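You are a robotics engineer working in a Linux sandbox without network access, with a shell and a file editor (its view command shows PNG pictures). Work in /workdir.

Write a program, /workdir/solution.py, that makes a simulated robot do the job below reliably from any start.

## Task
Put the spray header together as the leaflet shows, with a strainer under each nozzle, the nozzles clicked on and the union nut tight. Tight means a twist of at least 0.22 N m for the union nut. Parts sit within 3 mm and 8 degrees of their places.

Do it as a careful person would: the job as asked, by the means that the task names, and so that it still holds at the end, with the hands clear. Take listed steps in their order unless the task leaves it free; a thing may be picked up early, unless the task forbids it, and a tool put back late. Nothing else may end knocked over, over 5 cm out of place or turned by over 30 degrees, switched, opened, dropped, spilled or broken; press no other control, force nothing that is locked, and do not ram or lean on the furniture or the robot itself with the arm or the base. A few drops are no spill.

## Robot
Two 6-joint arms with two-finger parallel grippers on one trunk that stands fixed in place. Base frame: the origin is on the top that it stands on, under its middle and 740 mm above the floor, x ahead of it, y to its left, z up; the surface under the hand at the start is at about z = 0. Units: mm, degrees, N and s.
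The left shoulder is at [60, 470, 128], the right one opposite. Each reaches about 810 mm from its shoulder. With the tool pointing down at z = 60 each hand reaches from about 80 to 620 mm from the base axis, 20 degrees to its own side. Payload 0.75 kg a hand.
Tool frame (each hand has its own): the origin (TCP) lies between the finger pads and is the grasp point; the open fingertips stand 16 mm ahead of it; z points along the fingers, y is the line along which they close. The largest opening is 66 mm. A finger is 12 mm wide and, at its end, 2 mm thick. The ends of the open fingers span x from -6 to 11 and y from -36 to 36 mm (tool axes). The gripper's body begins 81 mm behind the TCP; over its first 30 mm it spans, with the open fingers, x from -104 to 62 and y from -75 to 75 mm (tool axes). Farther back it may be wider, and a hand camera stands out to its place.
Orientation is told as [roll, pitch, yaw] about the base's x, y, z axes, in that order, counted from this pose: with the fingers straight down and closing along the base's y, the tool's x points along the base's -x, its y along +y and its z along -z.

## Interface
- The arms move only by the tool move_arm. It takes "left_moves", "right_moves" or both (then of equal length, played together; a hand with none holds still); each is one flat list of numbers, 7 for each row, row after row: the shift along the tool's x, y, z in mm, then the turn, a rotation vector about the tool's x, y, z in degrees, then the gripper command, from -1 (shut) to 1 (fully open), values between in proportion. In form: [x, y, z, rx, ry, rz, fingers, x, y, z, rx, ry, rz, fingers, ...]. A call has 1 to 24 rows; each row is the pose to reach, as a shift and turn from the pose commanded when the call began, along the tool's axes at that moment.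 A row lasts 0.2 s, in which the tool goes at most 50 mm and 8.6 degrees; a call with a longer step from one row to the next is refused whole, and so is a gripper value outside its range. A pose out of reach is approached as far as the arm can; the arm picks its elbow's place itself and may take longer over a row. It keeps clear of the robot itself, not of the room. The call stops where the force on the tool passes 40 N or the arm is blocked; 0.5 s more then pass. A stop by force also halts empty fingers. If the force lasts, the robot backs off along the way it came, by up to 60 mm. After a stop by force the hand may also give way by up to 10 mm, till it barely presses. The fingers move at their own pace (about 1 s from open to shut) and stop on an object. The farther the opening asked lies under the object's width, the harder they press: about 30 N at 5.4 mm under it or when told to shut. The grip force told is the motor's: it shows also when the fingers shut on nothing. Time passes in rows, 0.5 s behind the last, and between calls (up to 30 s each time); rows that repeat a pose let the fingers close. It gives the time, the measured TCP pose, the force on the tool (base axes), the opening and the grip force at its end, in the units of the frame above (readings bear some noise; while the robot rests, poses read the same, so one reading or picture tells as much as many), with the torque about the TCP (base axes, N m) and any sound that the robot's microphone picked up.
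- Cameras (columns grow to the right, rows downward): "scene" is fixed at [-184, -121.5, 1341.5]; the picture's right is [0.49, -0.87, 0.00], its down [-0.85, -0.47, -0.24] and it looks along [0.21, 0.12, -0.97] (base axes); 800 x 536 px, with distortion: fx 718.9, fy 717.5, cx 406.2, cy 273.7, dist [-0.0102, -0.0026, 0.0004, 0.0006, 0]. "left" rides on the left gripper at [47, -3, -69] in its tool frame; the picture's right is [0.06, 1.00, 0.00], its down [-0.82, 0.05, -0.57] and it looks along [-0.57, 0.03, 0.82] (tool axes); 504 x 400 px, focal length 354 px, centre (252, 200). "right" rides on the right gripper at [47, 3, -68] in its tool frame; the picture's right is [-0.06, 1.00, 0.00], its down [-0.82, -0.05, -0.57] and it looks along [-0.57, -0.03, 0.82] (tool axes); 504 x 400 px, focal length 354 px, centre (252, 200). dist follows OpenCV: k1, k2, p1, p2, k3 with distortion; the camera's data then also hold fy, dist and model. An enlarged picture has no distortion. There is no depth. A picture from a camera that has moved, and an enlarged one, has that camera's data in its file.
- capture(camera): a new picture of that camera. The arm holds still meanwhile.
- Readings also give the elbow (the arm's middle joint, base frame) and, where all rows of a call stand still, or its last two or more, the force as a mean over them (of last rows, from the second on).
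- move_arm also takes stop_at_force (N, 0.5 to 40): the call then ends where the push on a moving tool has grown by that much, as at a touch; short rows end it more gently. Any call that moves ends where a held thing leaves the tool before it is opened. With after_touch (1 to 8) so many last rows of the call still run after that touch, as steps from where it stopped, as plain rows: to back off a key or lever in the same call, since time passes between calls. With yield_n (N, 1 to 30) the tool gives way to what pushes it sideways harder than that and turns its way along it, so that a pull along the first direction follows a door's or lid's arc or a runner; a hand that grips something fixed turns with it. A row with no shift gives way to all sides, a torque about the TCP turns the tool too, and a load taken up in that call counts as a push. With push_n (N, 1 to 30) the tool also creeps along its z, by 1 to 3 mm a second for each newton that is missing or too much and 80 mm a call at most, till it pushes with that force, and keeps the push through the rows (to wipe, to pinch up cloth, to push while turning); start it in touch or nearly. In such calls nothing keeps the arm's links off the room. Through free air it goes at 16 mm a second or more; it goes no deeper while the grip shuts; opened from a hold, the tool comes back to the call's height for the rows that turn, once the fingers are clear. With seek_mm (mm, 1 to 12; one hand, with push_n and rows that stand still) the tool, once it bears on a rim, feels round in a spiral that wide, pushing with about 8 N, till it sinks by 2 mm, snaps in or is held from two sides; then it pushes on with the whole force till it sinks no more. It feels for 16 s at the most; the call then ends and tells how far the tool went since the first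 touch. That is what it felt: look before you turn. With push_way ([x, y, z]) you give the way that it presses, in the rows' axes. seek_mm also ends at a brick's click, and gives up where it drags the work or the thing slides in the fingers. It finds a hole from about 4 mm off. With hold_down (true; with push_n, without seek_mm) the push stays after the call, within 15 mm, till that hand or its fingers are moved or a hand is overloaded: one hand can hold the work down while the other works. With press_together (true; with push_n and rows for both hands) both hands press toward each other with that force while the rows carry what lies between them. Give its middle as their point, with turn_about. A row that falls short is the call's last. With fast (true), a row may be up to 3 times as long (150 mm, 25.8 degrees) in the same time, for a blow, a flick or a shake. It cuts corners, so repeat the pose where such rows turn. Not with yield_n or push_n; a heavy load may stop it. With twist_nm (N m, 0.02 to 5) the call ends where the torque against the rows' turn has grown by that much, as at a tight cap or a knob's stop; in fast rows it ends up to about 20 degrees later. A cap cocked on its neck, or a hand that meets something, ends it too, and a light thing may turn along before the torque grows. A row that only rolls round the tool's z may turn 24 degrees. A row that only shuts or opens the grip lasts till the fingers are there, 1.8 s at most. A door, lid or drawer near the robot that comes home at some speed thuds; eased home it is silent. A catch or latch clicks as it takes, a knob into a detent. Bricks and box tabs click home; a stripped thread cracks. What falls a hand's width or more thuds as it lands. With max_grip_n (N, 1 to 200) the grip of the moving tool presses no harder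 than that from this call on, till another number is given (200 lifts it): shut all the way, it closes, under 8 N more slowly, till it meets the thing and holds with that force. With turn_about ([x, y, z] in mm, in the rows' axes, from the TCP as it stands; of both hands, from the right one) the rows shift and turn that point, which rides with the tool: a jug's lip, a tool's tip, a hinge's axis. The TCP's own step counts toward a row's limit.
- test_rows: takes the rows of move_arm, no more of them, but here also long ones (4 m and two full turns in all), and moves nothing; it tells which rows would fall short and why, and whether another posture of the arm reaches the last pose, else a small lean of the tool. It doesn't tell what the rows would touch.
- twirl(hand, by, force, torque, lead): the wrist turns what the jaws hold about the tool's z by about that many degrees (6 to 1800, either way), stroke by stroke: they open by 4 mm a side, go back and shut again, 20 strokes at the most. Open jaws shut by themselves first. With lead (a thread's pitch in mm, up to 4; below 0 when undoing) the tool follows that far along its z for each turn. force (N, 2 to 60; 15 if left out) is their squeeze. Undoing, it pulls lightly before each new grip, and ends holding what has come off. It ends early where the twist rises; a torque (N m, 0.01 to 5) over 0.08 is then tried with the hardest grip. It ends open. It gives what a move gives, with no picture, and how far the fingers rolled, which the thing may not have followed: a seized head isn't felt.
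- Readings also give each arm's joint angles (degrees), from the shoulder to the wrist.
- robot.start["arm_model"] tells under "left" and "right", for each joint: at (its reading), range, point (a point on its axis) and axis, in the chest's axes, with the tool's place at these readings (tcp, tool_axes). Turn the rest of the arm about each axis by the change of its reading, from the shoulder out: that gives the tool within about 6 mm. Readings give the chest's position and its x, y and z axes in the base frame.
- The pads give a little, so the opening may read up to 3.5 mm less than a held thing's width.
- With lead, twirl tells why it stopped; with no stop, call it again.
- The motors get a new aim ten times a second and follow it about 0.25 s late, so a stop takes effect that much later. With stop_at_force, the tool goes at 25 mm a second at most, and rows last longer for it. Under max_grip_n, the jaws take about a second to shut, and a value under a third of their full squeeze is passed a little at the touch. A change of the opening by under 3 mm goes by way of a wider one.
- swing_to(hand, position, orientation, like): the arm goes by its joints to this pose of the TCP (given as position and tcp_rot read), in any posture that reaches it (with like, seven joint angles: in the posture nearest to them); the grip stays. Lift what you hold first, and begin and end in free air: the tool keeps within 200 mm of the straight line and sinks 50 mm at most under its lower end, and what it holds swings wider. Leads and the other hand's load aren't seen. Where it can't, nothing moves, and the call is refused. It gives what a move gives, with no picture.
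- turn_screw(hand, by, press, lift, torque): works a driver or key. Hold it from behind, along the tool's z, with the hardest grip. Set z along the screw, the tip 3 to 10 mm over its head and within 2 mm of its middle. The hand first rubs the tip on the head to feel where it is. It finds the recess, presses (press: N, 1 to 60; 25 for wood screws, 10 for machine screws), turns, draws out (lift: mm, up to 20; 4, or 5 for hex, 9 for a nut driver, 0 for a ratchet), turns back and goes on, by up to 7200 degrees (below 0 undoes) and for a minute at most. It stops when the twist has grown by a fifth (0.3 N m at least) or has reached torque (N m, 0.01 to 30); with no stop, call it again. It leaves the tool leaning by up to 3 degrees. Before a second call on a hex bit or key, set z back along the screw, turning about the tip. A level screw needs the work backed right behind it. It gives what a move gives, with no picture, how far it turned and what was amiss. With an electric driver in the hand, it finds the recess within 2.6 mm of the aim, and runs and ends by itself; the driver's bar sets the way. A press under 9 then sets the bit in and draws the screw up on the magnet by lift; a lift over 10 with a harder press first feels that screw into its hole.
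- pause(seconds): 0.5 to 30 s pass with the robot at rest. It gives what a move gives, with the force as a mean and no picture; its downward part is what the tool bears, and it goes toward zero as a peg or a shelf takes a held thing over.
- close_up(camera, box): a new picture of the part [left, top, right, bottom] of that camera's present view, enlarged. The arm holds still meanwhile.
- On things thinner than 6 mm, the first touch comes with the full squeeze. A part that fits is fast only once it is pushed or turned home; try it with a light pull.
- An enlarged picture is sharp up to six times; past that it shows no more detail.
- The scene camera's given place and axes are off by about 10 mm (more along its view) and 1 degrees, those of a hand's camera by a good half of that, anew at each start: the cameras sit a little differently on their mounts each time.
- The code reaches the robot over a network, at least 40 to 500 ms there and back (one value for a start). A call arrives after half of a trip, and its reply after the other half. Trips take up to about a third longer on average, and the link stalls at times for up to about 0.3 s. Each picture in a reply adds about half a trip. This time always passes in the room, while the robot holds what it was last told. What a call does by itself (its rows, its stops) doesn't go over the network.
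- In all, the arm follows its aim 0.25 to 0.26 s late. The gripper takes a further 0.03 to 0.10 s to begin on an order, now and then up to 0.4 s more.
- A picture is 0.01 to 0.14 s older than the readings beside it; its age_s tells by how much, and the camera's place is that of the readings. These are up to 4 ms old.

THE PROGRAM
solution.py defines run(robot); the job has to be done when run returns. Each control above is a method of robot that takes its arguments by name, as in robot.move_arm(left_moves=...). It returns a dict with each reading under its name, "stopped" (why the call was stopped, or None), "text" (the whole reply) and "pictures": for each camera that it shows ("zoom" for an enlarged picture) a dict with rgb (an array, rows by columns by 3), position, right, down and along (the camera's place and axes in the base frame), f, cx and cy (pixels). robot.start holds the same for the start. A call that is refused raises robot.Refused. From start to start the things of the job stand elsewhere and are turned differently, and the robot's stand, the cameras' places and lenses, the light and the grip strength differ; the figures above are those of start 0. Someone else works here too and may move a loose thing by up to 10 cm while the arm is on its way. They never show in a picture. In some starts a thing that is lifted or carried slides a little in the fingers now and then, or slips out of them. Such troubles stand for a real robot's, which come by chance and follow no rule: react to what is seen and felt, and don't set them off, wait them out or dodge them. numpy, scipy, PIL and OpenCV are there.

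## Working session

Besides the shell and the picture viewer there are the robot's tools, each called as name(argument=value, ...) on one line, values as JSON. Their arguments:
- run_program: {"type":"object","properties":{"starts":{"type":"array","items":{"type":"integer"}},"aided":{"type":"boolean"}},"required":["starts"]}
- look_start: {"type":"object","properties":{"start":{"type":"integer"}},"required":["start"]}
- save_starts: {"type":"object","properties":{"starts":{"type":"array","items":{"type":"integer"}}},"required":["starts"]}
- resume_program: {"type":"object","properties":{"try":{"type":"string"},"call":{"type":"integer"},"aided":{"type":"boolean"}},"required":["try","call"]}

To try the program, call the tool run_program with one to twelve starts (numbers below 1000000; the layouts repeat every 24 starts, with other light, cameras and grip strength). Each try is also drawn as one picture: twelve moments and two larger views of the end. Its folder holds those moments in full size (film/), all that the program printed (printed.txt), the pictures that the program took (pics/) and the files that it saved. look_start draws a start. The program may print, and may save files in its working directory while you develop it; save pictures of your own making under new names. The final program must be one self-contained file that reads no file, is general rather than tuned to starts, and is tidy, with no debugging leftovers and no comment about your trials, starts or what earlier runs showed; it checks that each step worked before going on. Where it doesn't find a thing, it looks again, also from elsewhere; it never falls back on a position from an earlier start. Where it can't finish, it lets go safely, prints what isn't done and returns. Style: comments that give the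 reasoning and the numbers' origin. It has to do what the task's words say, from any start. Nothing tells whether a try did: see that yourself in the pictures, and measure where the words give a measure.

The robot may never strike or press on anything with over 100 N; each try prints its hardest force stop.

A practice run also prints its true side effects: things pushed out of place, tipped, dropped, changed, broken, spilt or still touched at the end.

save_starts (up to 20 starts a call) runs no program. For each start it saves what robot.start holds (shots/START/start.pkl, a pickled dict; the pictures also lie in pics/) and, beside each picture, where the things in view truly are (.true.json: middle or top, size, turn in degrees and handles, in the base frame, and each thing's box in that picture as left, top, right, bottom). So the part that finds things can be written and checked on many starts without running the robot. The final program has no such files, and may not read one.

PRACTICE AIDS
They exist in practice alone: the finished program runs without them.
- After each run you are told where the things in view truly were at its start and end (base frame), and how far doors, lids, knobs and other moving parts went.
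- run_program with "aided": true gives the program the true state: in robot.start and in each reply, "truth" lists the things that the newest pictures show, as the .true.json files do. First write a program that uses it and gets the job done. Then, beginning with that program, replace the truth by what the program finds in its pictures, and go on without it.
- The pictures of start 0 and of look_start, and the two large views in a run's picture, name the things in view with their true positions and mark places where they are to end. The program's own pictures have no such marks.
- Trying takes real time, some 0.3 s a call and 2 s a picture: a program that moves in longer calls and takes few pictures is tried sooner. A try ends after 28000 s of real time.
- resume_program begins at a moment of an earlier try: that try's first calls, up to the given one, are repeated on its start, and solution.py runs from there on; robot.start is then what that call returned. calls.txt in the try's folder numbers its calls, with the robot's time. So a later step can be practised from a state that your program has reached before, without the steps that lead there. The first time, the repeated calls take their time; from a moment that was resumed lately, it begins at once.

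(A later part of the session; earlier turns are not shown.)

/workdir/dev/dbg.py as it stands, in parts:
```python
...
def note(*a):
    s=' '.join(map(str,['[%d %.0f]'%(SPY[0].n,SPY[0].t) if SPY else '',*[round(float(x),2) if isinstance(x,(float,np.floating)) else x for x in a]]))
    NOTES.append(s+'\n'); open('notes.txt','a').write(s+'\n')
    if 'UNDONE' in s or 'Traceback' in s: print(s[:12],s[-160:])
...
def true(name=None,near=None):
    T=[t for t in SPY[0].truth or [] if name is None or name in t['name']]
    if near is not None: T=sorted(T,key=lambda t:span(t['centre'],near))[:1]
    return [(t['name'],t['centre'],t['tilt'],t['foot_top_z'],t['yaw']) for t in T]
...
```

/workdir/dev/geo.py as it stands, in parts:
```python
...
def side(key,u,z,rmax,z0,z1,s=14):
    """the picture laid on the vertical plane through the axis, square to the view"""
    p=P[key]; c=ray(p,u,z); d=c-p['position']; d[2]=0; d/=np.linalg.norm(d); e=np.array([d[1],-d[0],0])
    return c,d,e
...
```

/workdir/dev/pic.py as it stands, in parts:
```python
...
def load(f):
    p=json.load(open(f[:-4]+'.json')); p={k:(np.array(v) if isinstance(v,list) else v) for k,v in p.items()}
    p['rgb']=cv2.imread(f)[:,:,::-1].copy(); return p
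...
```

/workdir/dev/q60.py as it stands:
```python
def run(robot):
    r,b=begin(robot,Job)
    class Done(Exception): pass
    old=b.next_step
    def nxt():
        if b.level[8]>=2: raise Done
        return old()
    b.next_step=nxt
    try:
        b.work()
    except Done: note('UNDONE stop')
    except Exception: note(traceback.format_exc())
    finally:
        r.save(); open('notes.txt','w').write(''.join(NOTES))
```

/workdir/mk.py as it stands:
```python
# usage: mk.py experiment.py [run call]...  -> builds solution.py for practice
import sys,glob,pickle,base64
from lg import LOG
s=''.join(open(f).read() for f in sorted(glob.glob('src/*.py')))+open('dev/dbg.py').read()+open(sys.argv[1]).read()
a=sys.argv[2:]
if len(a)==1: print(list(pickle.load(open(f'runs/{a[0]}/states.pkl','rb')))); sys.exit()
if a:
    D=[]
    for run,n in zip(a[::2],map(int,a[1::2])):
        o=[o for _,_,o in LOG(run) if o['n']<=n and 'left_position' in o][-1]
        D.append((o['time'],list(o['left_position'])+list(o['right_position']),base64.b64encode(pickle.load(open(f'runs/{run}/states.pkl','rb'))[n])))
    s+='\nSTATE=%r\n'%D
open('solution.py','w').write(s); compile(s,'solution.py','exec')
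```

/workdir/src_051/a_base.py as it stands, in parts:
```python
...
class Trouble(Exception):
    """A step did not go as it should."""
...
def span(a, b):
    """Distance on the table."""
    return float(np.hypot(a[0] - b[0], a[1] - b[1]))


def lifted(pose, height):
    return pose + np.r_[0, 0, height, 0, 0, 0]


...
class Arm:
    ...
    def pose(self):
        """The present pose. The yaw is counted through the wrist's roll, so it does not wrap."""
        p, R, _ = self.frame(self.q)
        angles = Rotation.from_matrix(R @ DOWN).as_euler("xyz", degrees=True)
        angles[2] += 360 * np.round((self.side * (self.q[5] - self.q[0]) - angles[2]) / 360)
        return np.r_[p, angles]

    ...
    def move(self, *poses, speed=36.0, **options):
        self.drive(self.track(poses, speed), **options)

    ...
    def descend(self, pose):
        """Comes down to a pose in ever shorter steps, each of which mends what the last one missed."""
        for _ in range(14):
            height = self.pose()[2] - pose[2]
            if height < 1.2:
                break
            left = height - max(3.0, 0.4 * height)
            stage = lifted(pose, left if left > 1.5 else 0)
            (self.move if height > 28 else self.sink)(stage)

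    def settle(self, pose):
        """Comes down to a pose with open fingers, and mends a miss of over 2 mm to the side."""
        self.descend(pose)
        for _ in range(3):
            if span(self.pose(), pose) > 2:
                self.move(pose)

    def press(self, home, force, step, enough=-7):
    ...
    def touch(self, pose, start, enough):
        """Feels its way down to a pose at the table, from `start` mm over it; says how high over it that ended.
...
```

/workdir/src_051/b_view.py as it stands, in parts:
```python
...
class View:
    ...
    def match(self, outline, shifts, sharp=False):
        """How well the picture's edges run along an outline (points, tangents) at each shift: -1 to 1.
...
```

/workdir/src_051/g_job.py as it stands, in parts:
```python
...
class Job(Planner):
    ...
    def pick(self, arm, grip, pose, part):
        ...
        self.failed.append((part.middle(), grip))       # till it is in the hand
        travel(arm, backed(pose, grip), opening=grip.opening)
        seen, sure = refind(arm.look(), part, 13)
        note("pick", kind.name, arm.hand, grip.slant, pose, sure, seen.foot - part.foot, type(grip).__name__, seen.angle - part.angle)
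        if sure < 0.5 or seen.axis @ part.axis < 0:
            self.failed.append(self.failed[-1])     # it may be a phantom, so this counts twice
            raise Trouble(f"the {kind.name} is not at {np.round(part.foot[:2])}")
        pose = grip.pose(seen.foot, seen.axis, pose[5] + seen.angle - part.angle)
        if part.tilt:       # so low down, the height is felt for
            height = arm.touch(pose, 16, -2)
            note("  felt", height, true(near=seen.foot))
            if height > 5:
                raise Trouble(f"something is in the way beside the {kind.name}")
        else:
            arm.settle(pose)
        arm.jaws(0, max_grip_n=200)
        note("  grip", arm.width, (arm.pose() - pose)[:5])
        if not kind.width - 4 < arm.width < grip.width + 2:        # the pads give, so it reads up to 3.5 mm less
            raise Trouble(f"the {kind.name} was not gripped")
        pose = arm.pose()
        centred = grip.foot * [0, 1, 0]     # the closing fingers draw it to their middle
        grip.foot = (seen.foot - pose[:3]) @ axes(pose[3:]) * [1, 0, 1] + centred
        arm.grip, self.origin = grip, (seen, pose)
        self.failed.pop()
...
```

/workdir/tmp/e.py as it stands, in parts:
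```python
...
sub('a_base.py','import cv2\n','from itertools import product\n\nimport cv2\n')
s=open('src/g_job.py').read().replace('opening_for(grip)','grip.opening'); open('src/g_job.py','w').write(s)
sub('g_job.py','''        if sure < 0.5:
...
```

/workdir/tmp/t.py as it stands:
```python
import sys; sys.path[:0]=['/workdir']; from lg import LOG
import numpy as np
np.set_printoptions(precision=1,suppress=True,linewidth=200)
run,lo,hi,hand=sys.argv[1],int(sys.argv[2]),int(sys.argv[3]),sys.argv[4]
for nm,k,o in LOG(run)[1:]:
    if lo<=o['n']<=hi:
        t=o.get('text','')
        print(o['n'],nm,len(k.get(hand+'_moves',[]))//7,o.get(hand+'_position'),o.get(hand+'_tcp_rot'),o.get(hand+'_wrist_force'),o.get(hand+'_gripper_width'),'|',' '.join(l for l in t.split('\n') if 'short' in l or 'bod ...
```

```bash
cd /workdir; for r in 052_start712790 052_start778623; do grep -v "found\|inspect" runs/$r/notes.txt | cut -c1-260 | tail -24; python3 tmp/t.py $r 112 140 left; done; sed -n 120,290p src/d_find.py; sed -n 1,40p src/c_cal.py
```

```text
[50 80] gauge [219.16  70.16  98.27] [0.16 0.47 0.81] [8, 7, 6, 3, 4, 6, 4, 7, 4, 5, 2, 7, 7, 4, 4, 5, 4, 5, 9, 5, 3, 3]
[90 141] pick flow restrictor left 0 [320.52 202.94  19.     0.     0.   -90.71] 0.93 [-0.31  1.65  0.  ] Grip 0
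[95 148]   grip 14.5 [ 0.2  -0.25 -1.75 -0.07 -0.07]
[97 151] fit 8 0 [219.25  69.92  41.25   0.     0.   -68.29] 0.88 [0.18 0.24 0.  ]
[98 151]   held [ 0.27 -0.   17.25] 0 0.89 [0.72 0.72 0.73 0.89 0.89] [-0.05  0.05 -0.13  0.7 ]
[103 157]   over [ 0.26 -0.08 19.91  0.04 -0.25] [('flow restrictor', [218.0, 69.0, 58.0], 0, [44.0, 72.0], 133.0)]
[108 164]   seat -0.24 False [('flow restrictor', [217.0, 69.0, 38.0], 1, [24.0, 52.0], 132.0)]
[111 167]   fitted 0.89 [('flow restrictor', [217.0, 69.0, 38.0], 0, [24.0, 52.0], 132.0)]
[114 176] pick washer left 22 [ 349.37  112.21    2.      0.     22.   -216.03] 0.92 [0.28 1.25 0.  ] Grip 0
[129 195] TROUBLE the left hand was stopped: stopped in row 1 (left hand): the force on the tool passed its limit at 45 N (the readings are from after the stop); the commanded pose is now the measured one []
[182 252] pick washer left -22 [354.74 114.99   2.     0.   -22.    -5.3 ] 0.91 [-0.46  1.55  0.  ] Grip 0
[189 260]   grip 28.7 [ 3.29  0.25  1.38 -0.26 -0.14]
[192 267] fit 8 0 [220.38  67.07  43.38   0.   -22.   -68.29] 0.89 [-0.18  1.03  0.  ]
[193 267]   held [ 4.29 -0.    1.91] -22 0.5 [0.47 0.47 0.5  0.49 0.05] [-3.99  0.05  2.41  2.67]
[195 270]   over [-0.03 -0.95 14.25 -0.16  0.79] [('sealing washer', [217.0, 71.0, 60.0], 3, [55.0, 65.0], 24.0)]
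[198 273]   seat -1.91 False [('sealing washer', [217.0, 70.0, 44.0], 1, [40.0, 49.0], 25.0)]
[201 277]   fitted 0.73 [('sealing washer', [217.0, 69.0, 44.0], 0, [40.0, 48.0], 24.0)]
[201 277] UNDONE stop
112 move_arm 21 [281.6, 110.0, 138.6] [0.0, 0.3, 169.5] [6.3, -8.9, 1.4] 45.5 | 
113 move_arm 13 [327.3, 123.3, 54.4] [-0.3, 22.1, 142.6] [0.6, -0.5, 3.2] 45.5 | 
114 capture 0 None None None None | 
115 move_arm 3 [340.0, 113.5, 37.7] [-0.3, 21.9, 142.0] [-5.1, 5.5, 1.0] 45.5 | 
116 move_arm 3 [339.7, 114.7, 28.1] [-0.4, 22.1, 142.0] [1.2, -0.3, 4.4] 45.5 | 
117 move_arm 3 [339.2, 114.5, 21.3] [-0.6, 22.2, 142.2] [1.2, 0.6, 2.9] 45.5 | 
118 move_arm 3 [338.9, 114.9, 16.9] [-0.9, 21.9, 142.0] [-0.9, 1.3, 2.9] 45.5 | 
119 move_arm 3 [339.1, 113.8, 16.3] [-0.3, 22.2, 142.4] [-2.6, 0.3, 11.1] 45.6 | 
120 move_arm 3 [339.1, 113.8, 16.3] [-0.3, 22.2, 142.4] [-4.4, 2.2, 16.0] 46.0 | 
121 move_arm 3 [339.3, 113.5, 16.2] [-0.6, 22.5, 142.1] [-2.7, 3.6, 12.2] 45.6 | 
122 move_arm 3 [339.2, 113.5, 16.2] [-0.4, 22.7, 142.2] [-6.0, 4.2, 18.1] 45.6 | 
123 move_arm 3 [339.1, 113.8, 16.3] [-0.2, 22.4, 141.4] [-7.0, 8.6, 18.2] 45.6 | 
124 move_arm 3 [339.4, 113.5, 16.3] [-0.1, 22.6, 142.2] [-8.5, 10.1, 20.1] 45.8 | 
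125 move_arm 3 [339.4, 113.4, 16.2] [-0.2, 22.7, 142.2] [-8.3, 8.8, 21.8] 45.8 | 
126 move_arm 3 [339.3, 113.5, 16.1] [-0.5, 22.7, 141.8] [-11.3, 11.7, 22.0] 45.7 | 
127 move_arm 3 [339.3, 113.5, 16.1] [-0.5, 22.7, 141.8] [-12.1, 13.6, 25.6] 45.8 | 
128 move_arm 3 [339.3, 113.4, 16.1] [-0.5, 22.6, 141.8] [-10.7, 11.8, 27.7] 45.9 | 
129 move_arm 1 [341.1, 113.7, 16.2] [-0.3, 22.7, 141.5] [1.1, 0.4, 0.9] 41.9 | stops so far: 1, the hardest at 45 N stopped in row 1 (left hand): the force on the tool passed its limit at 45 N (the readings are from after the stop); the commanded pose is now the measured one
130 move_arm 1 [339.2, 113.4, 16.3] [-0.4, 22.5, 142.0] [0.0, -1.1, 1.7] 56.8 | stops so far: 1, the hardest at 45 N
131 move_arm 21 [294.3, 227.3, 235.0] [0.2, 0.4, -126.7] [5.4, -5.5, 2.8] 56.9 | stops so far: 1, the hardest at 45 N
132 move_arm 19 [292.9, 398.3, 236.7] [-0.1, 0.3, -1.6] [6.5, -1.9, 2.2] 56.9 | stops so far: 1, the hardest at 45 N
133 move_arm 16 [178.4, 37.9, 267.8] [0.7, 7.4, -0.9] [-2.9, 11.4, -5.8] 65.8 | stops so far: 1, the hardest at 45 N
134 capture 0 None None None None | 
135 move_arm 3 [194.4, 19.4, 245.3] [-0.1, 9.7, -1.4] [-4.1, 12.7, -4.8] 65.8 | stops so far: 1, the hardest at 45 N
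136 capture 0 None None None None | 
137 close_up 0 None None None None | 
138 close_up 0 None None None None | 
139 close_up 0 None None None None | 
140 close_up 0 None None None None | 
[50 77] gauge [196.78  66.38 -67.11] [0.15 0.51 0.94] [8, 7, 5, 3, 2, 6, 4, 7, 4, 7, 4, 6, 6, 3, 2, 4, 4, 2, 8, 3, 4, 2]
[92 144] pick flow restrictor left 12 [ 355.04  238.37   19.      0.     12.   -173.16] 0.94 [-1.31  2.78  0.  ] Grip 0
[97 151]   grip 14.2 [-0.35  0.09 -1.93 -0.18  0.01]
[100 157] fit 8 0 [196.88  66.07  41.07   0.    12.   -71.3 ] 0.94 [ 0.55 -0.4   0.  ]
[101 157]   held [-3.22  0.   16.76] 12 0.84 [0.84 0.61 0.55 0.51 0.84] [ 0.15  0.09 -1.23 -0.01]
[106 164]   over [ 0.38  0.03 18.5  -0.03  0.2 ] [('flow restrictor', [196.0, 66.0, 56.0], 0, [42.0, 70.0], -173.0)]
[111 170]   seat 2.69 False [('flow restrictor', [196.0, 66.0, 40.0], 0, [26.0, 54.0], -173.0)]
[114 172]   fitted 0.91 [('flow restrictor', [195.0, 66.0, 38.0], 0, [24.0, 52.0], -173.0)]
[117 181] pick washer left 22 [ 338.08  116.87    2.      0.     22.   -201.8 ] 0.86 [-0.82  0.91  0.  ] Grip 0
[127 193] TROUBLE the left hand was stopped: stopped in row 3 (left hand): the force on the tool passed its limit at 41 N (the readings are from after the stop); the commanded pose is now the measured one []
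[181 258] pick washer left 12 [ 338.96  117.86    2.      0.     12.   -201.63] 0.92 [-1.6   0.49  0.  ] Grip 0
[186 265]   grip 27.9 [ 2.12  2.28  1.06 -0.03  0.16]
[189 272] fit 8 0 [196.25  67.39  43.06   0.    12.   -71.32] 0.93 [-0.38 -0.43  0.  ]
[190 272]   held [-1.76  0.    2.75] 12 0.62 [0.58 0.58 0.58 0.62 0.62] [ 0.63  0.05 -0.85 -1.25]
[195 279]   over [-0.36  1.01 13.24  0.12  0.14] [('sealing washer', [195.0, 67.0, 57.0], 2, [53.0, 62.0], -146.0)]
[198 282]   seat 0.14 False [('sealing washer', [195.0, 66.0, 44.0], 2, [40.0, 49.0], -146.0)]
[201 285]   fitted 0.89 [('sealing washer', [195.0, 66.0, 44.0], 0, [40.0, 48.0], -146.0)]
[201 285] UNDONE stop
112 move_arm 1 [197.6, 59.5, 55.2] [3.1, 13.8, -72.4] [-3.2, -1.1, 12.8] 31.0 | 
113 move_arm 4 [217.5, 56.6, 97.8] [4.3, 14.0, -70.6] [-3.9, 10.5, -1.7] 31.4 | 
114 capture 0 None None None None | 
115 move_arm 21 [290.2, 119.6, 138.4] [-3.4, 1.7, 170.6] [4.3, -10.1, 0.4] 44.4 | 
116 move_arm 11 [316.6, 124.8, 52.1] [-3.5, 22.7, 155.3] [1.7, -1.6, 4.1] 44.4 | 
117 capture 0 None None None None | 
118 move_arm 3 [330.9, 118.6, 35.2] [-3.8, 22.5, 154.6] [-4.5, 6.5, 0.8] 44.4 | 
119 move_arm 3 [331.2, 118.8, 25.9] [-3.6, 22.6, 154.8] [1.3, -1.8, 3.5] 44.4 | 
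120 move_arm 3 [331.9, 117.9, 19.9] [-3.2, 22.7, 154.8] [0.6, -1.7, 3.6] 44.4 | 
121 move_arm 3 [331.1, 121.1, 16.1] [-3.8, 22.3, 154.5] [0.4, -1.2, 1.8] 44.4 | 
122 move_arm 3 [331.0, 121.0, 15.2] [-3.7, 22.4, 155.1] [-3.8, 3.4, 11.7] 45.2 | 
123 move_arm 3 [331.0, 120.7, 15.2] [-3.7, 22.8, 155.4] [-7.1, 9.6, 16.4] 45.5 | 
124 move_arm 3 [330.8, 120.5, 15.2] [-3.5, 22.9, 155.2] [-8.0, 9.2, 21.8] 46.0 | 
125 move_arm 3 [330.5, 120.6, 15.1] [-3.7, 22.7, 154.4] [-12.8, 13.9, 24.1] 45.9 | 
126 move_arm 3 [330.6, 120.4, 15.4] [-3.4, 22.9, 155.1] [-15.3, 16.0, 30.7] 45.9 | 
127 move_arm 3 [330.7, 120.0, 15.4] [-3.4, 23.0, 155.3] [-0.8, -0.6, 3.2] 46.0 | stops so far: 1, the hardest at 41 N stopped in row 3 (left hand): the force on the tool passed its limit at 41 N (the readings are from after the stop); the commanded pose is now the measured one
128 move_arm 21 [300.8, 244.2, 235.0] [-0.3, 3.9, -111.6] [5.0, -6.3, 3.7] 46.0 | stops so far: 1, the hardest at 41 N
129 move_arm 17 [296.5, 406.5, 236.3] [3.4, 1.3, -0.8] [6.5, -2.6, 3.0] 46.0 | stops so far: 1, the hardest at 41 N
130 move_arm 16 [185.1, 43.0, 263.3] [3.8, 4.8, 0.8] [-4.3, 12.1, -6.8] 65.7 | stops so far: 1, the hardest at 41 N
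131 capture 0 None None None None | 
132 move_arm 7 [137.4, 4.5, 242.4] [2.7, 6.8, 1.1] [3.6, -17.4, 6.5] 65.7 | stops so far: 1, the hardest at 41 N
133 capture 0 None None None None | 
134 close_up 0 None None None None | 
135 close_up 0 None None None None | 
136 close_up 0 None None None None | 
137 close_up 0 None None None None | 
138 close_up 0 None None None None | 
139 close_up 0 None None None None | 
140 move_arm 8 [208.3, 74.3, 246.4] [3.4, 7.8, 0.4] [-4.7, 10.4, -5.9] 65.7 | stops so far: 1, the hardest at 41 N
    """A part that rests on a level surface, with its middle over a spot of it."""
    part = Part(kind, spot, tilt, angle)
    part.foot = spot - flat(part.middle() - spot) + (spot[2] - part.floor()) * UP
    return part


def hues(view, kind, middles, axis):
    """How well the colours of a view fit a fallen part at each of these middles (0 to 1)."""
    def probe(image, asides, lift):
        along = np.outer([-0.37, 0, 0.37], kind.shape.height * axis)
        across = np.outer(asides, kind.shape.radius * unit(np.cross(UP, axis) + 1e-6))
        return sample(image, view.pixels(middles[:, None, None] + along[:, None] + across + lift * UP)).mean(2)

    if kind is not STRAINER:
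        enough = 0.75 if axis[2] > -0.9 else 0.35       # upside down it shows its dark bore
        return np.minimum(probe(tint(view, kind.colour), [-0.5, 0, 0.5], 0).mean(1) / enough, 1)
    # Its ends are brighter than its mesh and than what lies beside them, in the shade too. Blue light shows that best.
    light = np.log(view.rgb[..., 2].astype(np.float32) + 10)
    top, beside = probe(light, [-0.3, 0.3], 5), probe(light, [-1.7, 1.7], 0)
    return (np.tanh(4 * (top[:, ::2].min(1) - top[:, 1])).clip(0) * np.tanh(10 * (top - beside)[:, ::2].min(1)).clip(0)
            * probe(tint(view, "plain"), [0], 5).min(1))


def patches(view, kind):
    """Places where the colours of a view hint at a fallen part of a kind, the clearest first."""
    radius = kind.shape.radius
    places = view.ground(SIZE / 2, radius) + grid(240, 2)
    near = view.shows(places) & (np.hypot(*(places - view.eye).T[:2]) < 0.85 * view.eye[2])
    score = np.zeros(len(places), np.float32)
    if kind is STRAINER:
        score[near] = np.max([hues(view, kind, places[near], heading(angle)) for angle in range(0, 180, 20)], 0)
        score = cv2.GaussianBlur(score.reshape(241, 241), (0, 0), 0.7)
    else:       # a patch of about its size, so neither the tape nor the tray
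        score[near] = sample(tint(view, kind.colour), view.pixels(places[near]))
        inner, outer = (cv2.GaussianBlur(score.reshape(241, 241), (0, 0), radius * share) for share in (0.25, 0.8))
        score = 1.5 * (inner - outer)
    peaks = ((score == cv2.dilate(score, np.ones((9, 9)))) & (score > 0.45)).ravel()
    return places[peaks][np.argsort(-score.ravel()[peaks])[:10]]


def try_lie(view, kind, middle, half, tilt, angle, floor):
    """The best place for a part that lies like this, within `half` mm of the ray to a middle; and how sure it is."""
    rise = resting(kind, floor * UP, tilt, angle).middle()[2]
    part = resting(kind, at(view.ground(view.pixels(middle), rise), floor), tilt, angle)
    part.foot, match, share = view.locate(kind.shape, part.foot, half, part.axis)
    return part, (share > 0.6) * match * hues(view, kind, part.middle()[None], part.axis)[0]


def fallen(view, kind):
    """What looks like fallen parts of a kind in a view; for each, the likeliest ways in which it may lie."""
    for middle in patches(view, kind) if kind.tilts else []:
        tries = [try_lie(view, kind, middle, 0.4 * kind.shape.height - 5, tilt, angle, 0)
                 for tilt in kind.tilts for angle in range(0, 180 if kind in (STRAINER, RESTRICTOR) else 360, 15)]
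        tries.sort(key=SECOND, reverse=True)
        if tries[0][1] > 0.35:
            yield [part for part, sure in tries[:4] if sure > 0.8 * tries[0][1]]


def match_part(view, part, half):
    """A part as a view shows it within `half` mm of where it is thought to be, and how sure that is."""
    if not part.tilt:
        foot, sure = examine(view, part.kind, part.foot, half)
        if sure < 0.5:      # it may have landed upright on something
            top = part.kind.probe[1]
            feet = [view.ground(view.pixels(part.foot + top * UP), floor + top) - top * UP for floor in FLOORS]
            foot, sure = max((examine(view, part.kind, foot, half) for foot in feet), key=SECOND)
        return Part(part.kind, foot), sure
    # A leaning part's lower edges lie in its own shadow, so it matches a fifth less well.
    swings, gain = (range(-12, 13, 4), 1.22) if part.tilt < 180 else ([0], 1)
    part, sure = max((try_lie(view, part.kind, part.middle(), half, part.tilt, part.angle + swing, floor)
                      for swing in swings for floor in FLOORS), key=SECOND)
    return part, gain * sure


def refind(view, part, half):
    """The same, but a nozzle is tried both ways round, as its outline differs little between them."""
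    ways = [part, part.flipped()] if part.kind.shape is NOZZLE else [part]
    return max((match_part(view, way, half) for way in ways), key=SECOND)


def clutter(view, spot, radius):
    """How far a view is from showing nothing but the plain table round a spot: 0 if it does, else up to 2."""
    points = grid(radius, 1.5)
    points = spot + points[np.linalg.norm(points, axis=1) < radius]
    seen = points[view.shows(points)]
    if len(seen) < 0.6 * len(points):
        return 0.5
    edges = (sample(view.edges, view.pixels(seen))[:, 2] > 0.04 ** 2).mean()
    return max(0.97 - share_of(view, "plain", seen), 0) + max(edges - 0.015, 0)


class Grip:
    """How a part sits between the fingers.

    slant: the tool's pitch while the part is upright. foot: the part's foot from TIP, in tool axes.
    """

    def __init__(self, kind, slant):
        self.kind, self.slant, self.width = kind, slant, kind.width
        self.opening = min(self.width + 15, 66)
        self.stands = abs(slant) < 65       # whether the hand can stand the part up without meeting the table
        if abs(slant) < 30:
            self.foot = -kind.grip * self.axis()
        else:       # from the side: round its middle, with the fingertips just past its axis
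            self.foot = -0.55 * kind.shape.height * self.axis() - 3 * UP

    def axis(self):
        return turn([0, -self.slant, 0]) @ -UP

    def yaws(self, part):
        """The yaws at which the fingers close across a fallen part."""
        return part.angle + np.arange(-720, 361, 180)

    def pose(self, foot, axis, yaw):
        """The hand's pose that gives the part this foot and axis."""
        pitch = (self.slant + np.degrees(np.arctan2(axis @ heading(yaw), axis[2])) + 180) % 360 - 180
        return np.r_[foot - axes([0, pitch, yaw]) @ self.foot, 0, pitch, yaw]

    def measure(self, view):
        """Finds the part in an enlarged picture, since it may have slid or swung between the pads."""
        def place(x):
            swing = turn([0, -x[3], 0])
            return view.tip + view.tool @ (swing @ self.foot + x[:3]), view.tool @ swing @ self.axis()

        shape, slides, tries = self.kind.shape, np.arange(-8, 8.1, 0.3), []
        for depth in (-3, 0, 3, 6, 9):
            for swing in range(-20, 21, 4):
                outline = shape.outline(*place(np.array([0, 0, depth, swing])), view.eye)
                unlikely = 0.005 * (abs(slides) + abs(depth) + abs(swing))
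                match = view.match(outline, slides[:, None] * view.tool[:, 0]) - unlikely
                tries.append((match.max(), np.array([slides[match.argmax()], 0, depth, swing])))
        starts = [x for _, x in sorted(tries, key=FIRST, reverse=True)[:4]] + [np.zeros(4)]
        view = view.zoom(np.vstack([shape.outline(*place(x), view.eye)[0] for x in starts]))
        fits = [view.refine(shape, place, x, np.array([3, 0.5, 3, 4])) for x in starts]
        matches = [view.match(shape.outline(*place(x), view.eye), np.zeros((1, 3)))[0] - 0.003 * abs(x).sum()
                   for x in fits]
        x = fits[np.argmax(matches)]
        note("  held", self.foot, self.slant, max(matches), np.array(matches), x)
        if max(matches) > 0.3:
            self.foot, self.slant = (place(x)[0] - view.tip) @ view.tool, self.slant + x[3]


class Pinch:
    """A fallen part that has rolled against something, held whichever way the fingers find room.

    skew: the hand's yaw against the part's heading. At 0 or 180 they close on its sides, at 90 or 270 on its ends.
    """

    stands, slant = False, 90

    def __init__(self, kind, pitch, skew):
        self.kind, self.pitch, self.skew = kind, pitch, skew
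        self.width = abs(heading(skew)[:2]) @ [kind.width, kind.shape.height]
        self.opening = min(self.width + 12, 66)
        self.foot = -kind.shape.height / 2 * self.axis()

    def axis(self):
        return heading(-self.skew) @ axes([0, self.pitch, 0])

    def yaws(self, part):
        return part.angle + self.skew + np.arange(-720, 361, 360)

    def pose(self, foot, axis, yaw):
        """The fingertips go half the radius under its middle, and 2 mm toward the side that the hand leans to."""
        shape = self.kind.shape
        tip = foot + shape.height / 2 * axis - shape.radius / 2 * UP + 2 * np.sign(self.pitch) * heading(yaw)
        return np.r_[tip, 0, self.pitch, yaw]


# Getting about

ALOFT = 125     # at this height of the fingers, what they hold clears the fitted hose tail (91 mm)


def aim(arm, point, distance, angles, off=19):
    """The pose from which the camera sees a point at this distance, `off` degrees off the tool's z.

    At 19 degrees the point lies just above the fingers in the picture.
    """
    middle = arm.bearing(point)
    angles = np.r_[angles[:2], np.clip(angles[2], middle - 155, middle + 155)]      # the wrist rolls 175 either way
    ahead = np.array([47, 0, -69]) + distance * (turn([0, -off, 0]) @ UP) - TIP
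    pose = np.r_[point - axes(angles) @ ahead, angles]
    while arm.stretch(pose) > 575:
        pose[:3] += 5 * unit(flat(arm.shoulder - pose[:3]))
    return pose


def climb(arm, pose):
    """Two poses on the way from a pose to the travelling height: straight up, then drawn in where the reach ends."""
    pose = np.array(pose, float)
    pose[4] = max(pose[4], -25)     # higher up, the wrist does not bend so far back
    while pose[2] < ALOFT and arm.stretch(pose) < 597:
        pose[2] += 2
    top = np.r_[pose[:2], max(pose[2], ALOFT), pose[3:]]
    while arm.stretch(top) > 599:
        top[:3] += 2 * unit(flat(arm.shoulder - top[:3]))
    return pose, top


def in_the_open(arm, pose, z):
    """The nearest pose where the hand can turn freely: clear of the trunk, the leaflet and its own shoulder."""
    x = max(np.clip(pose[0], 160, 300), arm.shoulder[0] + np.sqrt(max(230 ** 2 - (pose[1] - arm.shoulder[1]) ** 2, 0)))
    middle = arm.bearing((x, pose[1]))
    return climb(arm, [x, pose[1], z, 0, 0, np.clip(pose[5], middle - 165, middle + 165)])[1]
```

```bash
cd /workdir; cp tmp/final_051.py solution.py; cat lg.py; for d in runs/0[345]*; do if [ -f $d/log.pkl.00 ] && [ -f $d/notes.txt ]; then echo -n "$(basename $d):$(grep -c ' pick ' $d/notes.txt) "; fi; done; df -h /workdir | tail -1
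```

```text
import pickle,glob
def LOG(run): return pickle.loads(b''.join(open(f,'rb').read() for f in sorted(glob.glob(f'/workdir/runs/{run}/log.pkl*'))))
035_start5:0 036_start19:0 036_start2:0 036_start20:0 036_start26:0 036_start29:0 036_start43:0 036_start5:0 036_start53:0 037_start1226:22 037_start13338:22 037_start168039:20 037_start1855:20 037_start21852:21 037_start24486:22 037_start2968:20 037_start360013:21 037_start6302:22 037_start720017:21 037_start7997:25 037_start96035:20 038_start10393:21 038_start120032:12 038_start1248:20 038_start18143:20 038_start2092:20 038_start216044:21 038_start31683:20 038_start408010:21 038_start45849:20 038_start5373:3 038_start840022:21 038_start8707:20 039_start0:1 039_start1:1 039_start2:1 039_start3:1 039_start4:1 039_start5:1 040_start0:11 040_start1:11 040_start2:11 040_start3:11 040_start4:11 040_start5:11 041_start10:8 041_start11:14 041_start6:11 041_start7:12 041_start8:28 041_start9:10 043_start12:30 043_start13:22 043_start14:4 043_start15:4 043_start16:4 043_start17:12 043_start18:23 043_start19:5 043_start20:7 043_start21:7 043_start22:32 043_start23:29 044_start15:4 045_start16:5 046_start14:18 047_start16:4 048_start18:1 049_start24:22 049_start25:22 049_start26:13 049_start27:14 049_start28:24 049_start29:23 050_start24:18 050_start26:18 050_start27:23 050_start28:19 050_start29:22 050_start30:22 050_start31:23 050_start32:24 052_start712790:3 052_start778623:3 /dev/vda        252G  7.9G   74G  10% /
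```

```bash
cd /workdir; cat > tmp/desc.py <<'E'
import sys,re,glob,os,pickle; sys.path[:0]=['/workdir']; from lg import LOG
import numpy as np
out=[]
for d in sorted(glob.glob('runs/03[78]_*')+glob.glob('runs/052*')):
    run=os.path.basename(d)
    try: L={o['n']:(nm,k,o) for nm,k,o in LOG(run)[1:]}
    except Exception as e: continue
    N=[(int(m.group(1)),m.group(2).strip()) for l in open(d+'/notes.txt') if (m:=re.match(r'\[(\d+) \d+\] (.*)',l))]
    for (a,s),(b,t) in zip(N,N[1:]):
        if s.startswith('pick') and (t.startswith('grip') or t.startswith('TROUBLE')): what='pick '+' '.join(s.split('[')[0].split()[1:]); lo,hi=a+1,b
        elif s.startswith('held') and t.startswith('over'): what='over'; lo,hi=a+1,b
        else: continue
        seq=[]
        for n in range(lo,hi+1):
            nm,k,o=L[n]
            if nm!='move_arm': continue
            h='left' if 'left_moves' in k else 'right'
            seq.append((len(k[h+'_moves'])//7,o[h+'_position'][2],o[h+'_wrist_force'][2],o[h+'_gripper_width'],k[h+'_moves'][-1]==-1))
        out.append((run,a,what,seq))
pickle.dump(out,open('tmp/desc.pkl','wb'))
E
python3 tmp/desc.py; python3 - <<'E'
import pickle,numpy as np
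D=pickle.load(open('/workdir/tmp/desc.pkl','rb'))
print(len(D))
fmt=lambda seq:' '.join(f"{z:.1f}/{f:.0f}{'J' if j else ''}" for r,z,f,w,j in seq)
print('--washers')
for run,a,what,seq in D:
    if 'washer' in what: print(run,a,what,fmt(seq))
print('--others with growth>6')
G=[]
for run,a,what,seq in D:
    if 'washer' in what: continue
    s=[x for x in seq if what=='over' or not x[4]]
    if len(s)<2: continue
    f=np.array([x[2] for x in s]); g=max(f[i]-f[:i].min() for i in range(1,len(f)))
    g2=max([f[i]-f[1:i].min() for i in range(2,len(f))]+[0])
    G.append((g,g2,f.max()))
    if g2>6 or f.max()>14: print(run,a,what,fmt(seq))
print(np.percentile(G,[50,90,99,100],axis=0))
E
```

```text
986
--washers
037_start1226 115 pick washer left 0 46.2/4 36.2/3 30.1/4 25.7/4 22.0/2 19.5/3 19.3/3J
037_start13338 112 pick washer left 0 43.5/4 32.3/4 25.9/4 21.7/4 18.8/4 16.6/4 15.8/4J
037_start168039 127 pick washer left 22 33.9/2 24.2/4 19.2/3 15.4/3 15.2/5 15.3/7J
037_start1855 109 pick washer left 0 44.7/4 34.5/4 27.7/2 22.0/4 18.9/4 17.9/1 17.8/1J
037_start21852 115 pick washer left 0 45.5/3 33.7/5 27.1/4 23.4/4 20.4/4 18.4/4 18.0/6J
037_start24486 113 pick washer left -12 45.2/1 34.3/4 29.4/3 25.3/4 20.2/4 20.5/4J
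037_start2968 116 pick washer left 0 41.9/3 31.6/3 25.0/4 21.3/2 17.1/4 16.6/3J
037_start360013 106 pick washer left 0 46.5/4 35.0/3 28.3/2 23.7/3 20.3/4 19.0/7J
037_start6302 248 pick washer left 22 35.1/2 24.8/3 20.3/3 16.5/5 16.0/9 16.0/6J
037_start720017 114 pick washer left 0 39.5/2 28.8/4 21.3/3 16.0/2 15.8/4J
037_start7997 114 pick washer left 0 41.4/4 31.7/4 25.5/2 22.3/4 17.3/3 16.5/7J
037_start96035 114 pick washer left 0 42.1/4 31.4/4 25.3/3 20.7/4 17.0/3 16.4/4J
038_start10393 112 pick washer left 0 42.5/2 32.6/4 26.5/3 22.4/5 17.5/3 16.4/6J
038_start120032 123 pick washer left 12 38.5/-3 28.2/3 23.6/3 20.5/3 17.8/4 17.7/3J
038_start1248 110 pick washer left 12 40.9/2 31.3/3 25.9/3 22.7/2 20.6/3 16.0/7 16.2/5J
038_start18143 108 pick washer left 0 43.0/4 32.6/3 26.0/4 23.0/4 21.3/3 16.7/3 16.5/4J
038_start2092 134 pick washer right 12 37.3/4 27.8/3 23.7/2 21.4/3 16.8/7 16.8/7J
038_start216044 117 pick washer left 12 
038_start216044 168 pick washer left 0 40.3/2 30.0/4 24.0/4 19.6/2 19.5/4J
038_start31683 120 pick washer left 22 38.8/1 28.5/2 22.3/2 16.4/1 14.2/2 14.5/3J
038_start408010 119 pick washer right 12 44.0/2 33.2/4 26.0/4 22.3/4 19.4/4 17.9/2J
038_start45849 116 pick washer left 12 43.0/3 32.9/2 26.8/3 23.9/4 20.6/2 20.1/2 19.7/4J
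038_start5373 111 pick washer left 12 36.8/2 28.8/4 24.5/3 22.3/4 19.0/4 17.9/4J
038_start840022 209 pick washer left 0 43.0/3 32.4/4 26.3/4 23.9/2 20.3/4 17.7/4 16.5/3J
038_start8707 111 pick washer left 0 44.9/4 36.0/4 30.0/4 27.4/3 24.6/1 20.3/3 19.6/6J
052_start712790 114 pick washer left 22 37.7/1 28.1/4 21.3/3 16.9/3 16.3/11 16.3/16 16.2/12 16.2/18 16.3/18 16.3/20 16.2/22 16.1/22 16.1/26 16.1/28 16.2/1J
052_start712790 182 pick washer left -22 28.1/2 18.7/7 18.4/13 18.4/15 18.4/19 18.4/19 18.7/16J
052_start778623 117 pick washer left 22 35.2/1 25.9/4 19.9/4 16.1/2 15.2/12 15.2/16 15.2/22 15.1/24 15.4/31 15.4/3
052_start778623 181 pick washer left 12 27.1/1 20.0/3 15.1/4 15.0/10 14.9/10J
--others with growth>6
037_start7997 705 over 76.1/-1J 71.0/-2J 70.2/3J 64.2/5J
038_start120032 549 over 85.7/-2J 77.8/2J 75.7/2J 72.2/3J 70.0/12J
038_start120032 564 over 88.3/-1J 84.0/2J 79.7/2J 76.6/2J 74.8/2J 73.5/6J 73.5/8J 73.4/9J 73.2/13J 73.0/14J 72.8/14J
[[ 2.2    1.     3.8  ]
 [ 4.8    2.8    4.6  ]
 [ 6.3    5.048  5.4  ]
 [14.9   11.9   13.8  ]]
```

```bash
cd /workdir; cat ed.py; python3 - <<'E'
import sys; sys.path[:0]=['/workdir']
def sub(f,a,b):
    s=open(f).read(); assert s.count(a)==1,(f,s.count(a),a); open(f,'w').write(s.replace(a,b))
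sub('src/a_base.py','''        """Comes down to a pose in ever shorter steps, each of which mends what the last one missed."""
        for _ in range(14):
            height = self.pose()[2] - pose[2]
            if height < 1.2:
                break
            left = height - max(3.0, 0.4 * height)
            stage = lifted(pose, left if left > 1.5 else 0)
            (self.move if height > 28 else self.sink)(stage)

    def settle(self, pose):
        """Comes down to a pose with open fingers, and mends a miss of over 2 mm to the side."""
        self.descend(pose)
        for _ in range(3):
            if span(self.pose(), pose) > 2:
                self.move(pose)
''','''        """Comes down to a pose in ever shorter steps, each mending the last; says how high over it that ended.

        A hand that gets no lower while the push on it grows by more than its scatter (5 N) has met something.
        """
        height, free = self.pose()[2] - pose[2], max(self.push, 5)
        for _ in range(14):
            if height < 1.2 or self.push - free > 6:
                break
            left = height - max(3.0, 0.4 * height)
            (self.move if height > 28 else self.sink)(lifted(pose, left if left > 1.5 else 0))
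            before, height = height, self.pose()[2] - pose[2]
            if before - height > 1:
                free = self.push
        return height

    def settle(self, pose):
        """The same with open fingers, after which a miss of over 2 mm to the side is mended."""
        height = max(self.descend(pose), 0)
        for _ in range(3):
            if span(self.pose(), pose) > 2:
                self.move(lifted(pose, height))
        return height
''')
sub('src/g_job.py','''        if part.tilt:       # so low down, the height is felt for
            height = arm.touch(pose, 16, -2)
            note("  felt", height, true(near=seen.foot))
            if height > 5:
                raise Trouble(f"something is in the way beside the {kind.name}")
        else:
            arm.settle(pose)
''','''        height = arm.touch(pose, 16, -2) if part.tilt else arm.settle(pose)     # beside a fallen part it is felt for
        note("  felt", height, arm.push, true(near=seen.foot))
        if height > 5:
            raise Trouble(f"something is in the way beside the {kind.name}")
''')
import pickle
D=pickle.load(open('/workdir/tmp/desc.pkl','rb'))
for run,a,what,seq in D:
    s=[x for x in seq if what=='over' or not x[4]]
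    if not s: continue
    free=s[0][2] if what!='over' else max(5,s[0][2])
    for p,q in zip(s,s[1:]):
        if p[1]-q[1]>1: free=q[2]
        if q[2]-free>6: print('stop',run,a,what,q); break
E
python3 mk.py dev/q60.py
```

```text
def sub(f,*pairs):
    f='/workdir/'+(f if '/' in f else 'src/'+f); s=open(f).read()
    for a,b in zip(pairs[::2],pairs[1::2]):
        assert s.count(a)==1,(f,s.count(a),a); s=s.replace(a,b)
    open(f,'w').write(s)
def between(f,a,b,new):
    f='/workdir/'+(f if '/' in f else 'src/'+f); s=open(f).read(); i=s.index(a); j=s.index(b,i) if b else len(s)
    open(f,'w').write(s[:i]+new+s[j:])
stop 038_start120032 564 over (3, 73.2, 13.4, 10.8, True)
stop 052_start712790 114 pick washer left 22 (3, 16.3, 11.1, 45.6, False)
stop 052_start712790 182 pick washer left -22 (3, 18.4, 13.1, 45.3, False)
stop 052_start778623 117 pick washer left 22 (3, 15.2, 11.7, 45.2, False)
```

run_program(starts=[712790,778623], aided=true)

```text
start 712790: the program ran to its end; ended at 206 s after 136 calls; force stops 0; side effects: none; picture: runs/053_start712790/film.png
truly, at the start (base frame, mm): spray header middle [217.0, 68.0, 20.0], turned -82.0 degrees; jet strainer middle [151.0, 346.0, 16.0], turned 117.0 degrees; jet strainer middle [190.0, 366.0, 16.0], turned 117.0 degrees; jet strainer middle [230.0, 385.0, 16.0], turned 117.0 degrees; jet strainer middle [269.0, 405.0, 16.0], turned 117.0 degrees; jet strainer middle [171.0, 307.0, 16.0], turned 117.0 degrees; jet strainer middle [210.0, 326.0, 16.0], turned 117.0 degrees; jet strainer middle [249.0, 346.0, 16.0], turned 117.0 degrees; jet strainer middle [289.0, 366.0, 16.0], turned 117.0 degrees; flow restrictor middle [319.0, 201.0, 14.0], turned 110.0 degrees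; sealing washer middle [347.0, 110.0, 4.0], turned 87.0 degrees; hose tail middle [351.0, 46.0, 22.0], turned 77.0 degrees; red nozzle middle [93.0, -80.0, 17.0], turned 75.0 degrees; blue nozzle middle [213.0, -172.0, 17.0], turned 81.0 degrees; blue nozzle middle [71.0, -218.0, 17.0], turned 98.0 degrees; red nozzle middle [150.0, -114.0, 17.0], turned 83.0 degrees
truly, at the end (base frame, mm): spray header middle [217.0, 68.0, 20.0], turned -82.0 degrees; jet strainer middle [151.0, 346.0, 16.0], turned 117.0 degrees; jet strainer middle [171.0, 307.0, 16.0], turned 117.0 degrees; flow restrictor middle [217.0, 69.0, 38.0], turned 132.0 degrees; sealing washer middle [218.0, 69.0, 44.0], turned -110.0 degrees; red nozzle middle [93.0, -80.0, 17.0], turned 75.0 degrees; blue nozzle middle [213.0, -172.0, 17.0], turned 81.0 degrees; blue nozzle middle [71.0, -218.0, 17.0], turned 98.0 degrees; red nozzle middle [150.0, -114.0, 17.0], turned 83.0 degrees; red nozzle middle [133.0, -205.0, 17.0], turned 59.0 degrees; blue nozzle middle [336.0, -212.0, 17.0], turned 61.0 degrees; blue nozzle middle [321.0, -120.0, 17.0], turned 96.0 degrees; red nozzle middle [271.0, -116.0, 17.0], turned 94.0 degrees; union nut middle [339.0, -53.0, 10.0], turned 100.0 degrees; spray header leaflet middle [489.0, 106.0, 133.0], turned -88.0 degrees; strainer block middle [220.0, 356.0, 7.0], turned -63.0 degrees
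[136 206] UN [136 206] UNDONE stop

start 778623: the program ran to its end; ended at 214 s after 140 calls; force stops 0; side effects: none; picture: runs/053_start778623/film.png
truly, at the start (base frame, mm): spray header middle [195.0, 66.0, 20.0], turned -67.0 degrees; jet strainer middle [184.0, 387.0, 16.0], turned 71.0 degrees; jet strainer middle [225.0, 372.0, 16.0], turned 71.0 degrees; jet strainer middle [267.0, 358.0, 16.0], turned 71.0 degrees; jet strainer middle [308.0, 344.0, 16.0], turned 71.0 degrees; jet strainer middle [169.0, 345.0, 16.0], turned 71.0 degrees; jet strainer middle [211.0, 331.0, 16.0], turned 71.0 degrees; jet strainer middle [253.0, 317.0, 16.0], turned 71.0 degrees; jet strainer middle [294.0, 302.0, 16.0], turned 71.0 degrees; flow restrictor middle [352.0, 241.0, 14.0], turned 84.0 degrees; sealing washer middle [335.0, 118.0, 4.0], turned 82.0 degrees; hose tail middle [340.0, 46.0, 22.0], turned 72.0 degrees; red nozzle middle [129.0, -131.0, 17.0], turned 98.0 degrees; blue nozzle middle [340.0, -123.0, 17.0], turned 90.0 degrees; blue nozzle middle [193.0, -289.0, 17.0], turned 80.0 degrees; red nozzle middle [213.0, -164.0, 17.0], turned 114.0 degrees
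truly, at the end (base frame, mm): spray header middle [195.0, 66.0, 20.0], turned -67.0 degrees; jet strainer middle [308.0, 344.0, 16.0], turned 71.0 degrees; jet strainer middle [294.0, 302.0, 16.0], turned 71.0 degrees; flow restrictor middle [195.0, 66.0, 38.0], turned -174.0 degrees; sealing washer middle [196.0, 65.0, 44.0], turned -147.0 degrees; hose tail middle [340.0, 46.0, 22.0], turned 72.0 degrees; red nozzle middle [129.0, -131.0, 17.0], turned 98.0 degrees; blue nozzle middle [340.0, -123.0, 17.0], turned 90.0 degrees; blue nozzle middle [193.0, -289.0, 17.0], turned 80.0 degrees; red nozzle middle [213.0, -164.0, 17.0], turned 114.0 degrees; red nozzle middle [80.0, -185.0, 17.0], turned 82.0 degrees; blue nozzle middle [113.0, -237.0, 17.0], turned 77.0 degrees; blue nozzle middle [306.0, -209.0, 17.0], turned 73.0 degrees; union nut middle [340.0, -25.0, 10.0], turned 90.0 degrees; spray header leaflet middle [499.0, -5.0, 133.0], turned -87.0 degrees; strainer block middle [239.0, 345.0, 7.0], turned -109.0 degrees
[140 214] UN [140 214] UNDONE stop
```

```bash
cd /workdir; for r in 053_start712790 053_start778623; do grep -v "found\|inspect" runs/$r/notes.txt | cut -c1-200 | tail -9; done; python3 tmp/t.py 053_start712790 114 126 left;  python3 tmp/t.py 053_start778623 116 128 left; cat final.py; python3 final.py; python3 tmp/unused.py; awk 'length>120' solution.py; python3 - <<'E'
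used=[109680,766993,652370,445323,439684,848237,106494,693463,217400,114417,529426,960587,730332,754693,712790,778623,516712,146993,830154,456379,504356,379965,199246,913703]
print(sorted(u%24 for u in used))
import random; random.seed(5401)
print([24*random.randrange(100,41000)+k for k in range(24)])
E
```

```text
[115 175] pick washer left 22 [ 349.28  112.34    2.      0.     22.   -216.03] 0.91 [0.18 0.88 0.  ] Grip 0
[119 180]   felt 0.95 3.9 [('sealing washer', [347.0, 110.0, 4.0], 0, [0.0, 8.0], 87.0)]
[120 181]   grip 28.8 [ 0.86 -0.17  0.79 -0.16  0.31]
[123 191] fit 8 0 [218.28  70.85  42.78   0.    22.   -53.33] 0.9 [0.07 0.28 0.  ]
[124 191]   held [-1.79  0.    2.28] 22 0.67 [0.58 0.57 0.55 0.58 0.67] [-0.68 -0.19 -0.25  1.64]
[129 198]   over [-0.01 -1.29 15.83 -0.3  -0.33] [('sealing washer', [218.0, 68.0, 60.0], 1, [56.0, 65.0], -110.0)]
[133 203]   seat 0.94 False [('sealing washer', [218.0, 69.0, 45.0], 1, [41.0, 50.0], -110.0)]
[136 206]   fitted 0.93 [('sealing washer', [218.0, 69.0, 44.0], 0, [40.0, 48.0], -110.0)]
[136 206] UNDONE stop
[125 187]   felt 1.89 14.3 [('sealing washer', [335.0, 118.0, 4.0], 0, [0.0, 8.0], 82.0)]
[126 189]   grip 28.0 [ 3.38  2.88  1.41 -0.17  0.22]
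[129 197] fit 8 0 [196.1   68.8   43.39   0.    22.   -71.28] 0.92 [-0.27 -1.11  0.  ]
[130 197]   held [-3.23  0.    2.35] 22 0.58 [0.58 0.47 0.56 0.49 0.56] [ 1.53  0.12 -0.9  -1.52]
[134 202]   over [-0.46  0.46 13.83  0.05 -0.02] [('sealing washer', [195.0, 66.0, 58.0], 2, [53.0, 62.0], -147.0)]
[136 204]   seat 6.89 False [('sealing washer', [196.0, 64.0, 51.0], 2, [46.0, 55.0], -147.0)]
[137 212]   sought -0.83 stopped in row 1 (left hand): it sank and bears again, or is held from two sides; the commanded pose is now the measured one [('sealing washer', [196.0, 65.0, 45.0], 2, [40.0,
[140 214]   fitted 0.95 [('sealing washer', [196.0, 65.0, 44.0], 0, [40.0, 48.0], -147.0)]
[140 214] UNDONE stop
114 move_arm 12 [325.9, 125.0, 55.1] [0.1, 22.1, 143.0] [0.1, -1.1, 3.2] 45.6 | 
115 capture 0 None None None None | 
116 move_arm 3 [339.5, 115.5, 37.4] [-0.6, 22.0, 142.0] [-5.3, 6.9, 2.2] 45.6 | 
117 move_arm 3 [339.8, 115.6, 26.7] [-0.6, 22.2, 142.2] [0.9, 0.5, 2.9] 45.6 | 
118 move_arm 3 [338.5, 115.3, 20.0] [-0.5, 21.7, 142.3] [-1.3, 2.3, 3.8] 45.6 | 
119 move_arm 3 [339.1, 113.2, 16.2] [-0.4, 22.3, 142.1] [0.2, -0.6, 3.9] 45.6 | 
120 move_arm 1 [340.0, 113.6, 16.0] [-0.6, 22.5, 141.8] [0.0, 1.1, 5.3] 28.8 | 
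121 move_arm 21 [261.7, 69.9, 141.1] [0.4, 0.5, -129.9] [-3.9, 6.6, -2.2] 28.8 | 
122 move_arm 18 [242.0, 33.5, 100.3] [0.2, 21.4, -54.8] [1.3, -1.7, 2.9] 28.8 | 
123 capture 0 None None None None | 
124 close_up 0 None None None None | 
125 move_arm 4 [223.4, 62.0, 85.8] [0.0, 23.1, -55.1] [6.2, -13.2, -0.2] 28.8 | 
126 move_arm 3 [223.3, 60.7, 80.7] [-0.2, 22.6, -55.1] [1.0, -2.2, 3.1] 28.8 | 
116 move_arm 11 [316.0, 125.0, 53.7] [-3.5, 22.6, 155.2] [0.8, -0.8, 4.2] 45.5 | 
117 capture 0 None None None None | 
118 move_arm 3 [330.2, 119.3, 36.9] [-3.4, 22.4, 155.0] [-4.2, 5.4, 0.7] 45.5 | 
119 move_arm 3 [331.3, 119.4, 27.3] [-3.6, 22.6, 154.7] [1.0, -2.9, 3.7] 45.5 | 
120 move_arm 3 [331.5, 120.0, 21.1] [-3.6, 22.6, 154.9] [1.2, -2.7, 3.3] 45.5 | 
121 move_arm 3 [331.1, 121.0, 18.3] [-3.6, 22.7, 155.0] [0.5, -1.3, 3.7] 45.5 | 
122 move_arm 3 [330.9, 119.4, 15.5] [-3.3, 22.7, 154.9] [1.2, -0.9, 3.8] 45.5 | 
123 move_arm 3 [330.9, 119.4, 15.5] [-3.4, 22.7, 154.8] [-1.1, 3.9, 7.3] 45.5 | 
124 move_arm 3 [330.8, 119.3, 15.5] [-3.4, 22.8, 154.8] [-2.3, 1.4, 9.3] 45.5 | 
125 move_arm 3 [330.8, 119.2, 15.5] [-3.5, 22.8, 154.7] [-4.9, 4.8, 14.3] 45.9 | 
126 move_arm 1 [334.2, 122.7, 15.1] [-3.8, 22.7, 155.2] [-3.2, 5.0, 14.6] 28.0 | 
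127 move_arm 21 [238.9, 64.2, 134.9] [0.4, 4.2, -113.0] [-3.6, 9.7, -2.7] 27.9 | 
128 move_arm 13 [214.2, 30.7, 96.1] [4.2, 24.2, -69.8] [1.3, -2.9, 3.7] 27.9 | 
# builds the clean solution.py
import glob,re,ast
s=''.join(open(f).read() for f in sorted(glob.glob('/workdir/src/*.py')))
s=''.join(l for l in s.splitlines(True) if not re.match(r'\s*(note|mark)\(',l))
assert not re.search(r'\b(note|mark|true|open)\(',s),re.findall(r'.*\b(?:note|mark|true|open)\(.*',s)
compile(s,'solution.py','exec'); open('/workdir/solution.py','w').write(s)
print(len(s.splitlines()),'lines; over 120:',sum(len(l)>120 for l in s.splitlines()))
1821 lines; over 120: 0
unused def run
undefined set()
no doc ['costs']
[0, 1, 2, 3, 4, 5, 6, 7, 8, 9, 10, 11, 12, 13, 14, 15, 16, 17, 18, 19, 20, 21, 22, 23]
[305568, 613825, 847226, 401211, 271588, 475253, 530550, 626215, 200864, 603345, 937810, 364283, 695148, 68389, 467246, 153039, 546640, 55361, 303330, 497155, 250340, 917301, 885790, 69935]
```

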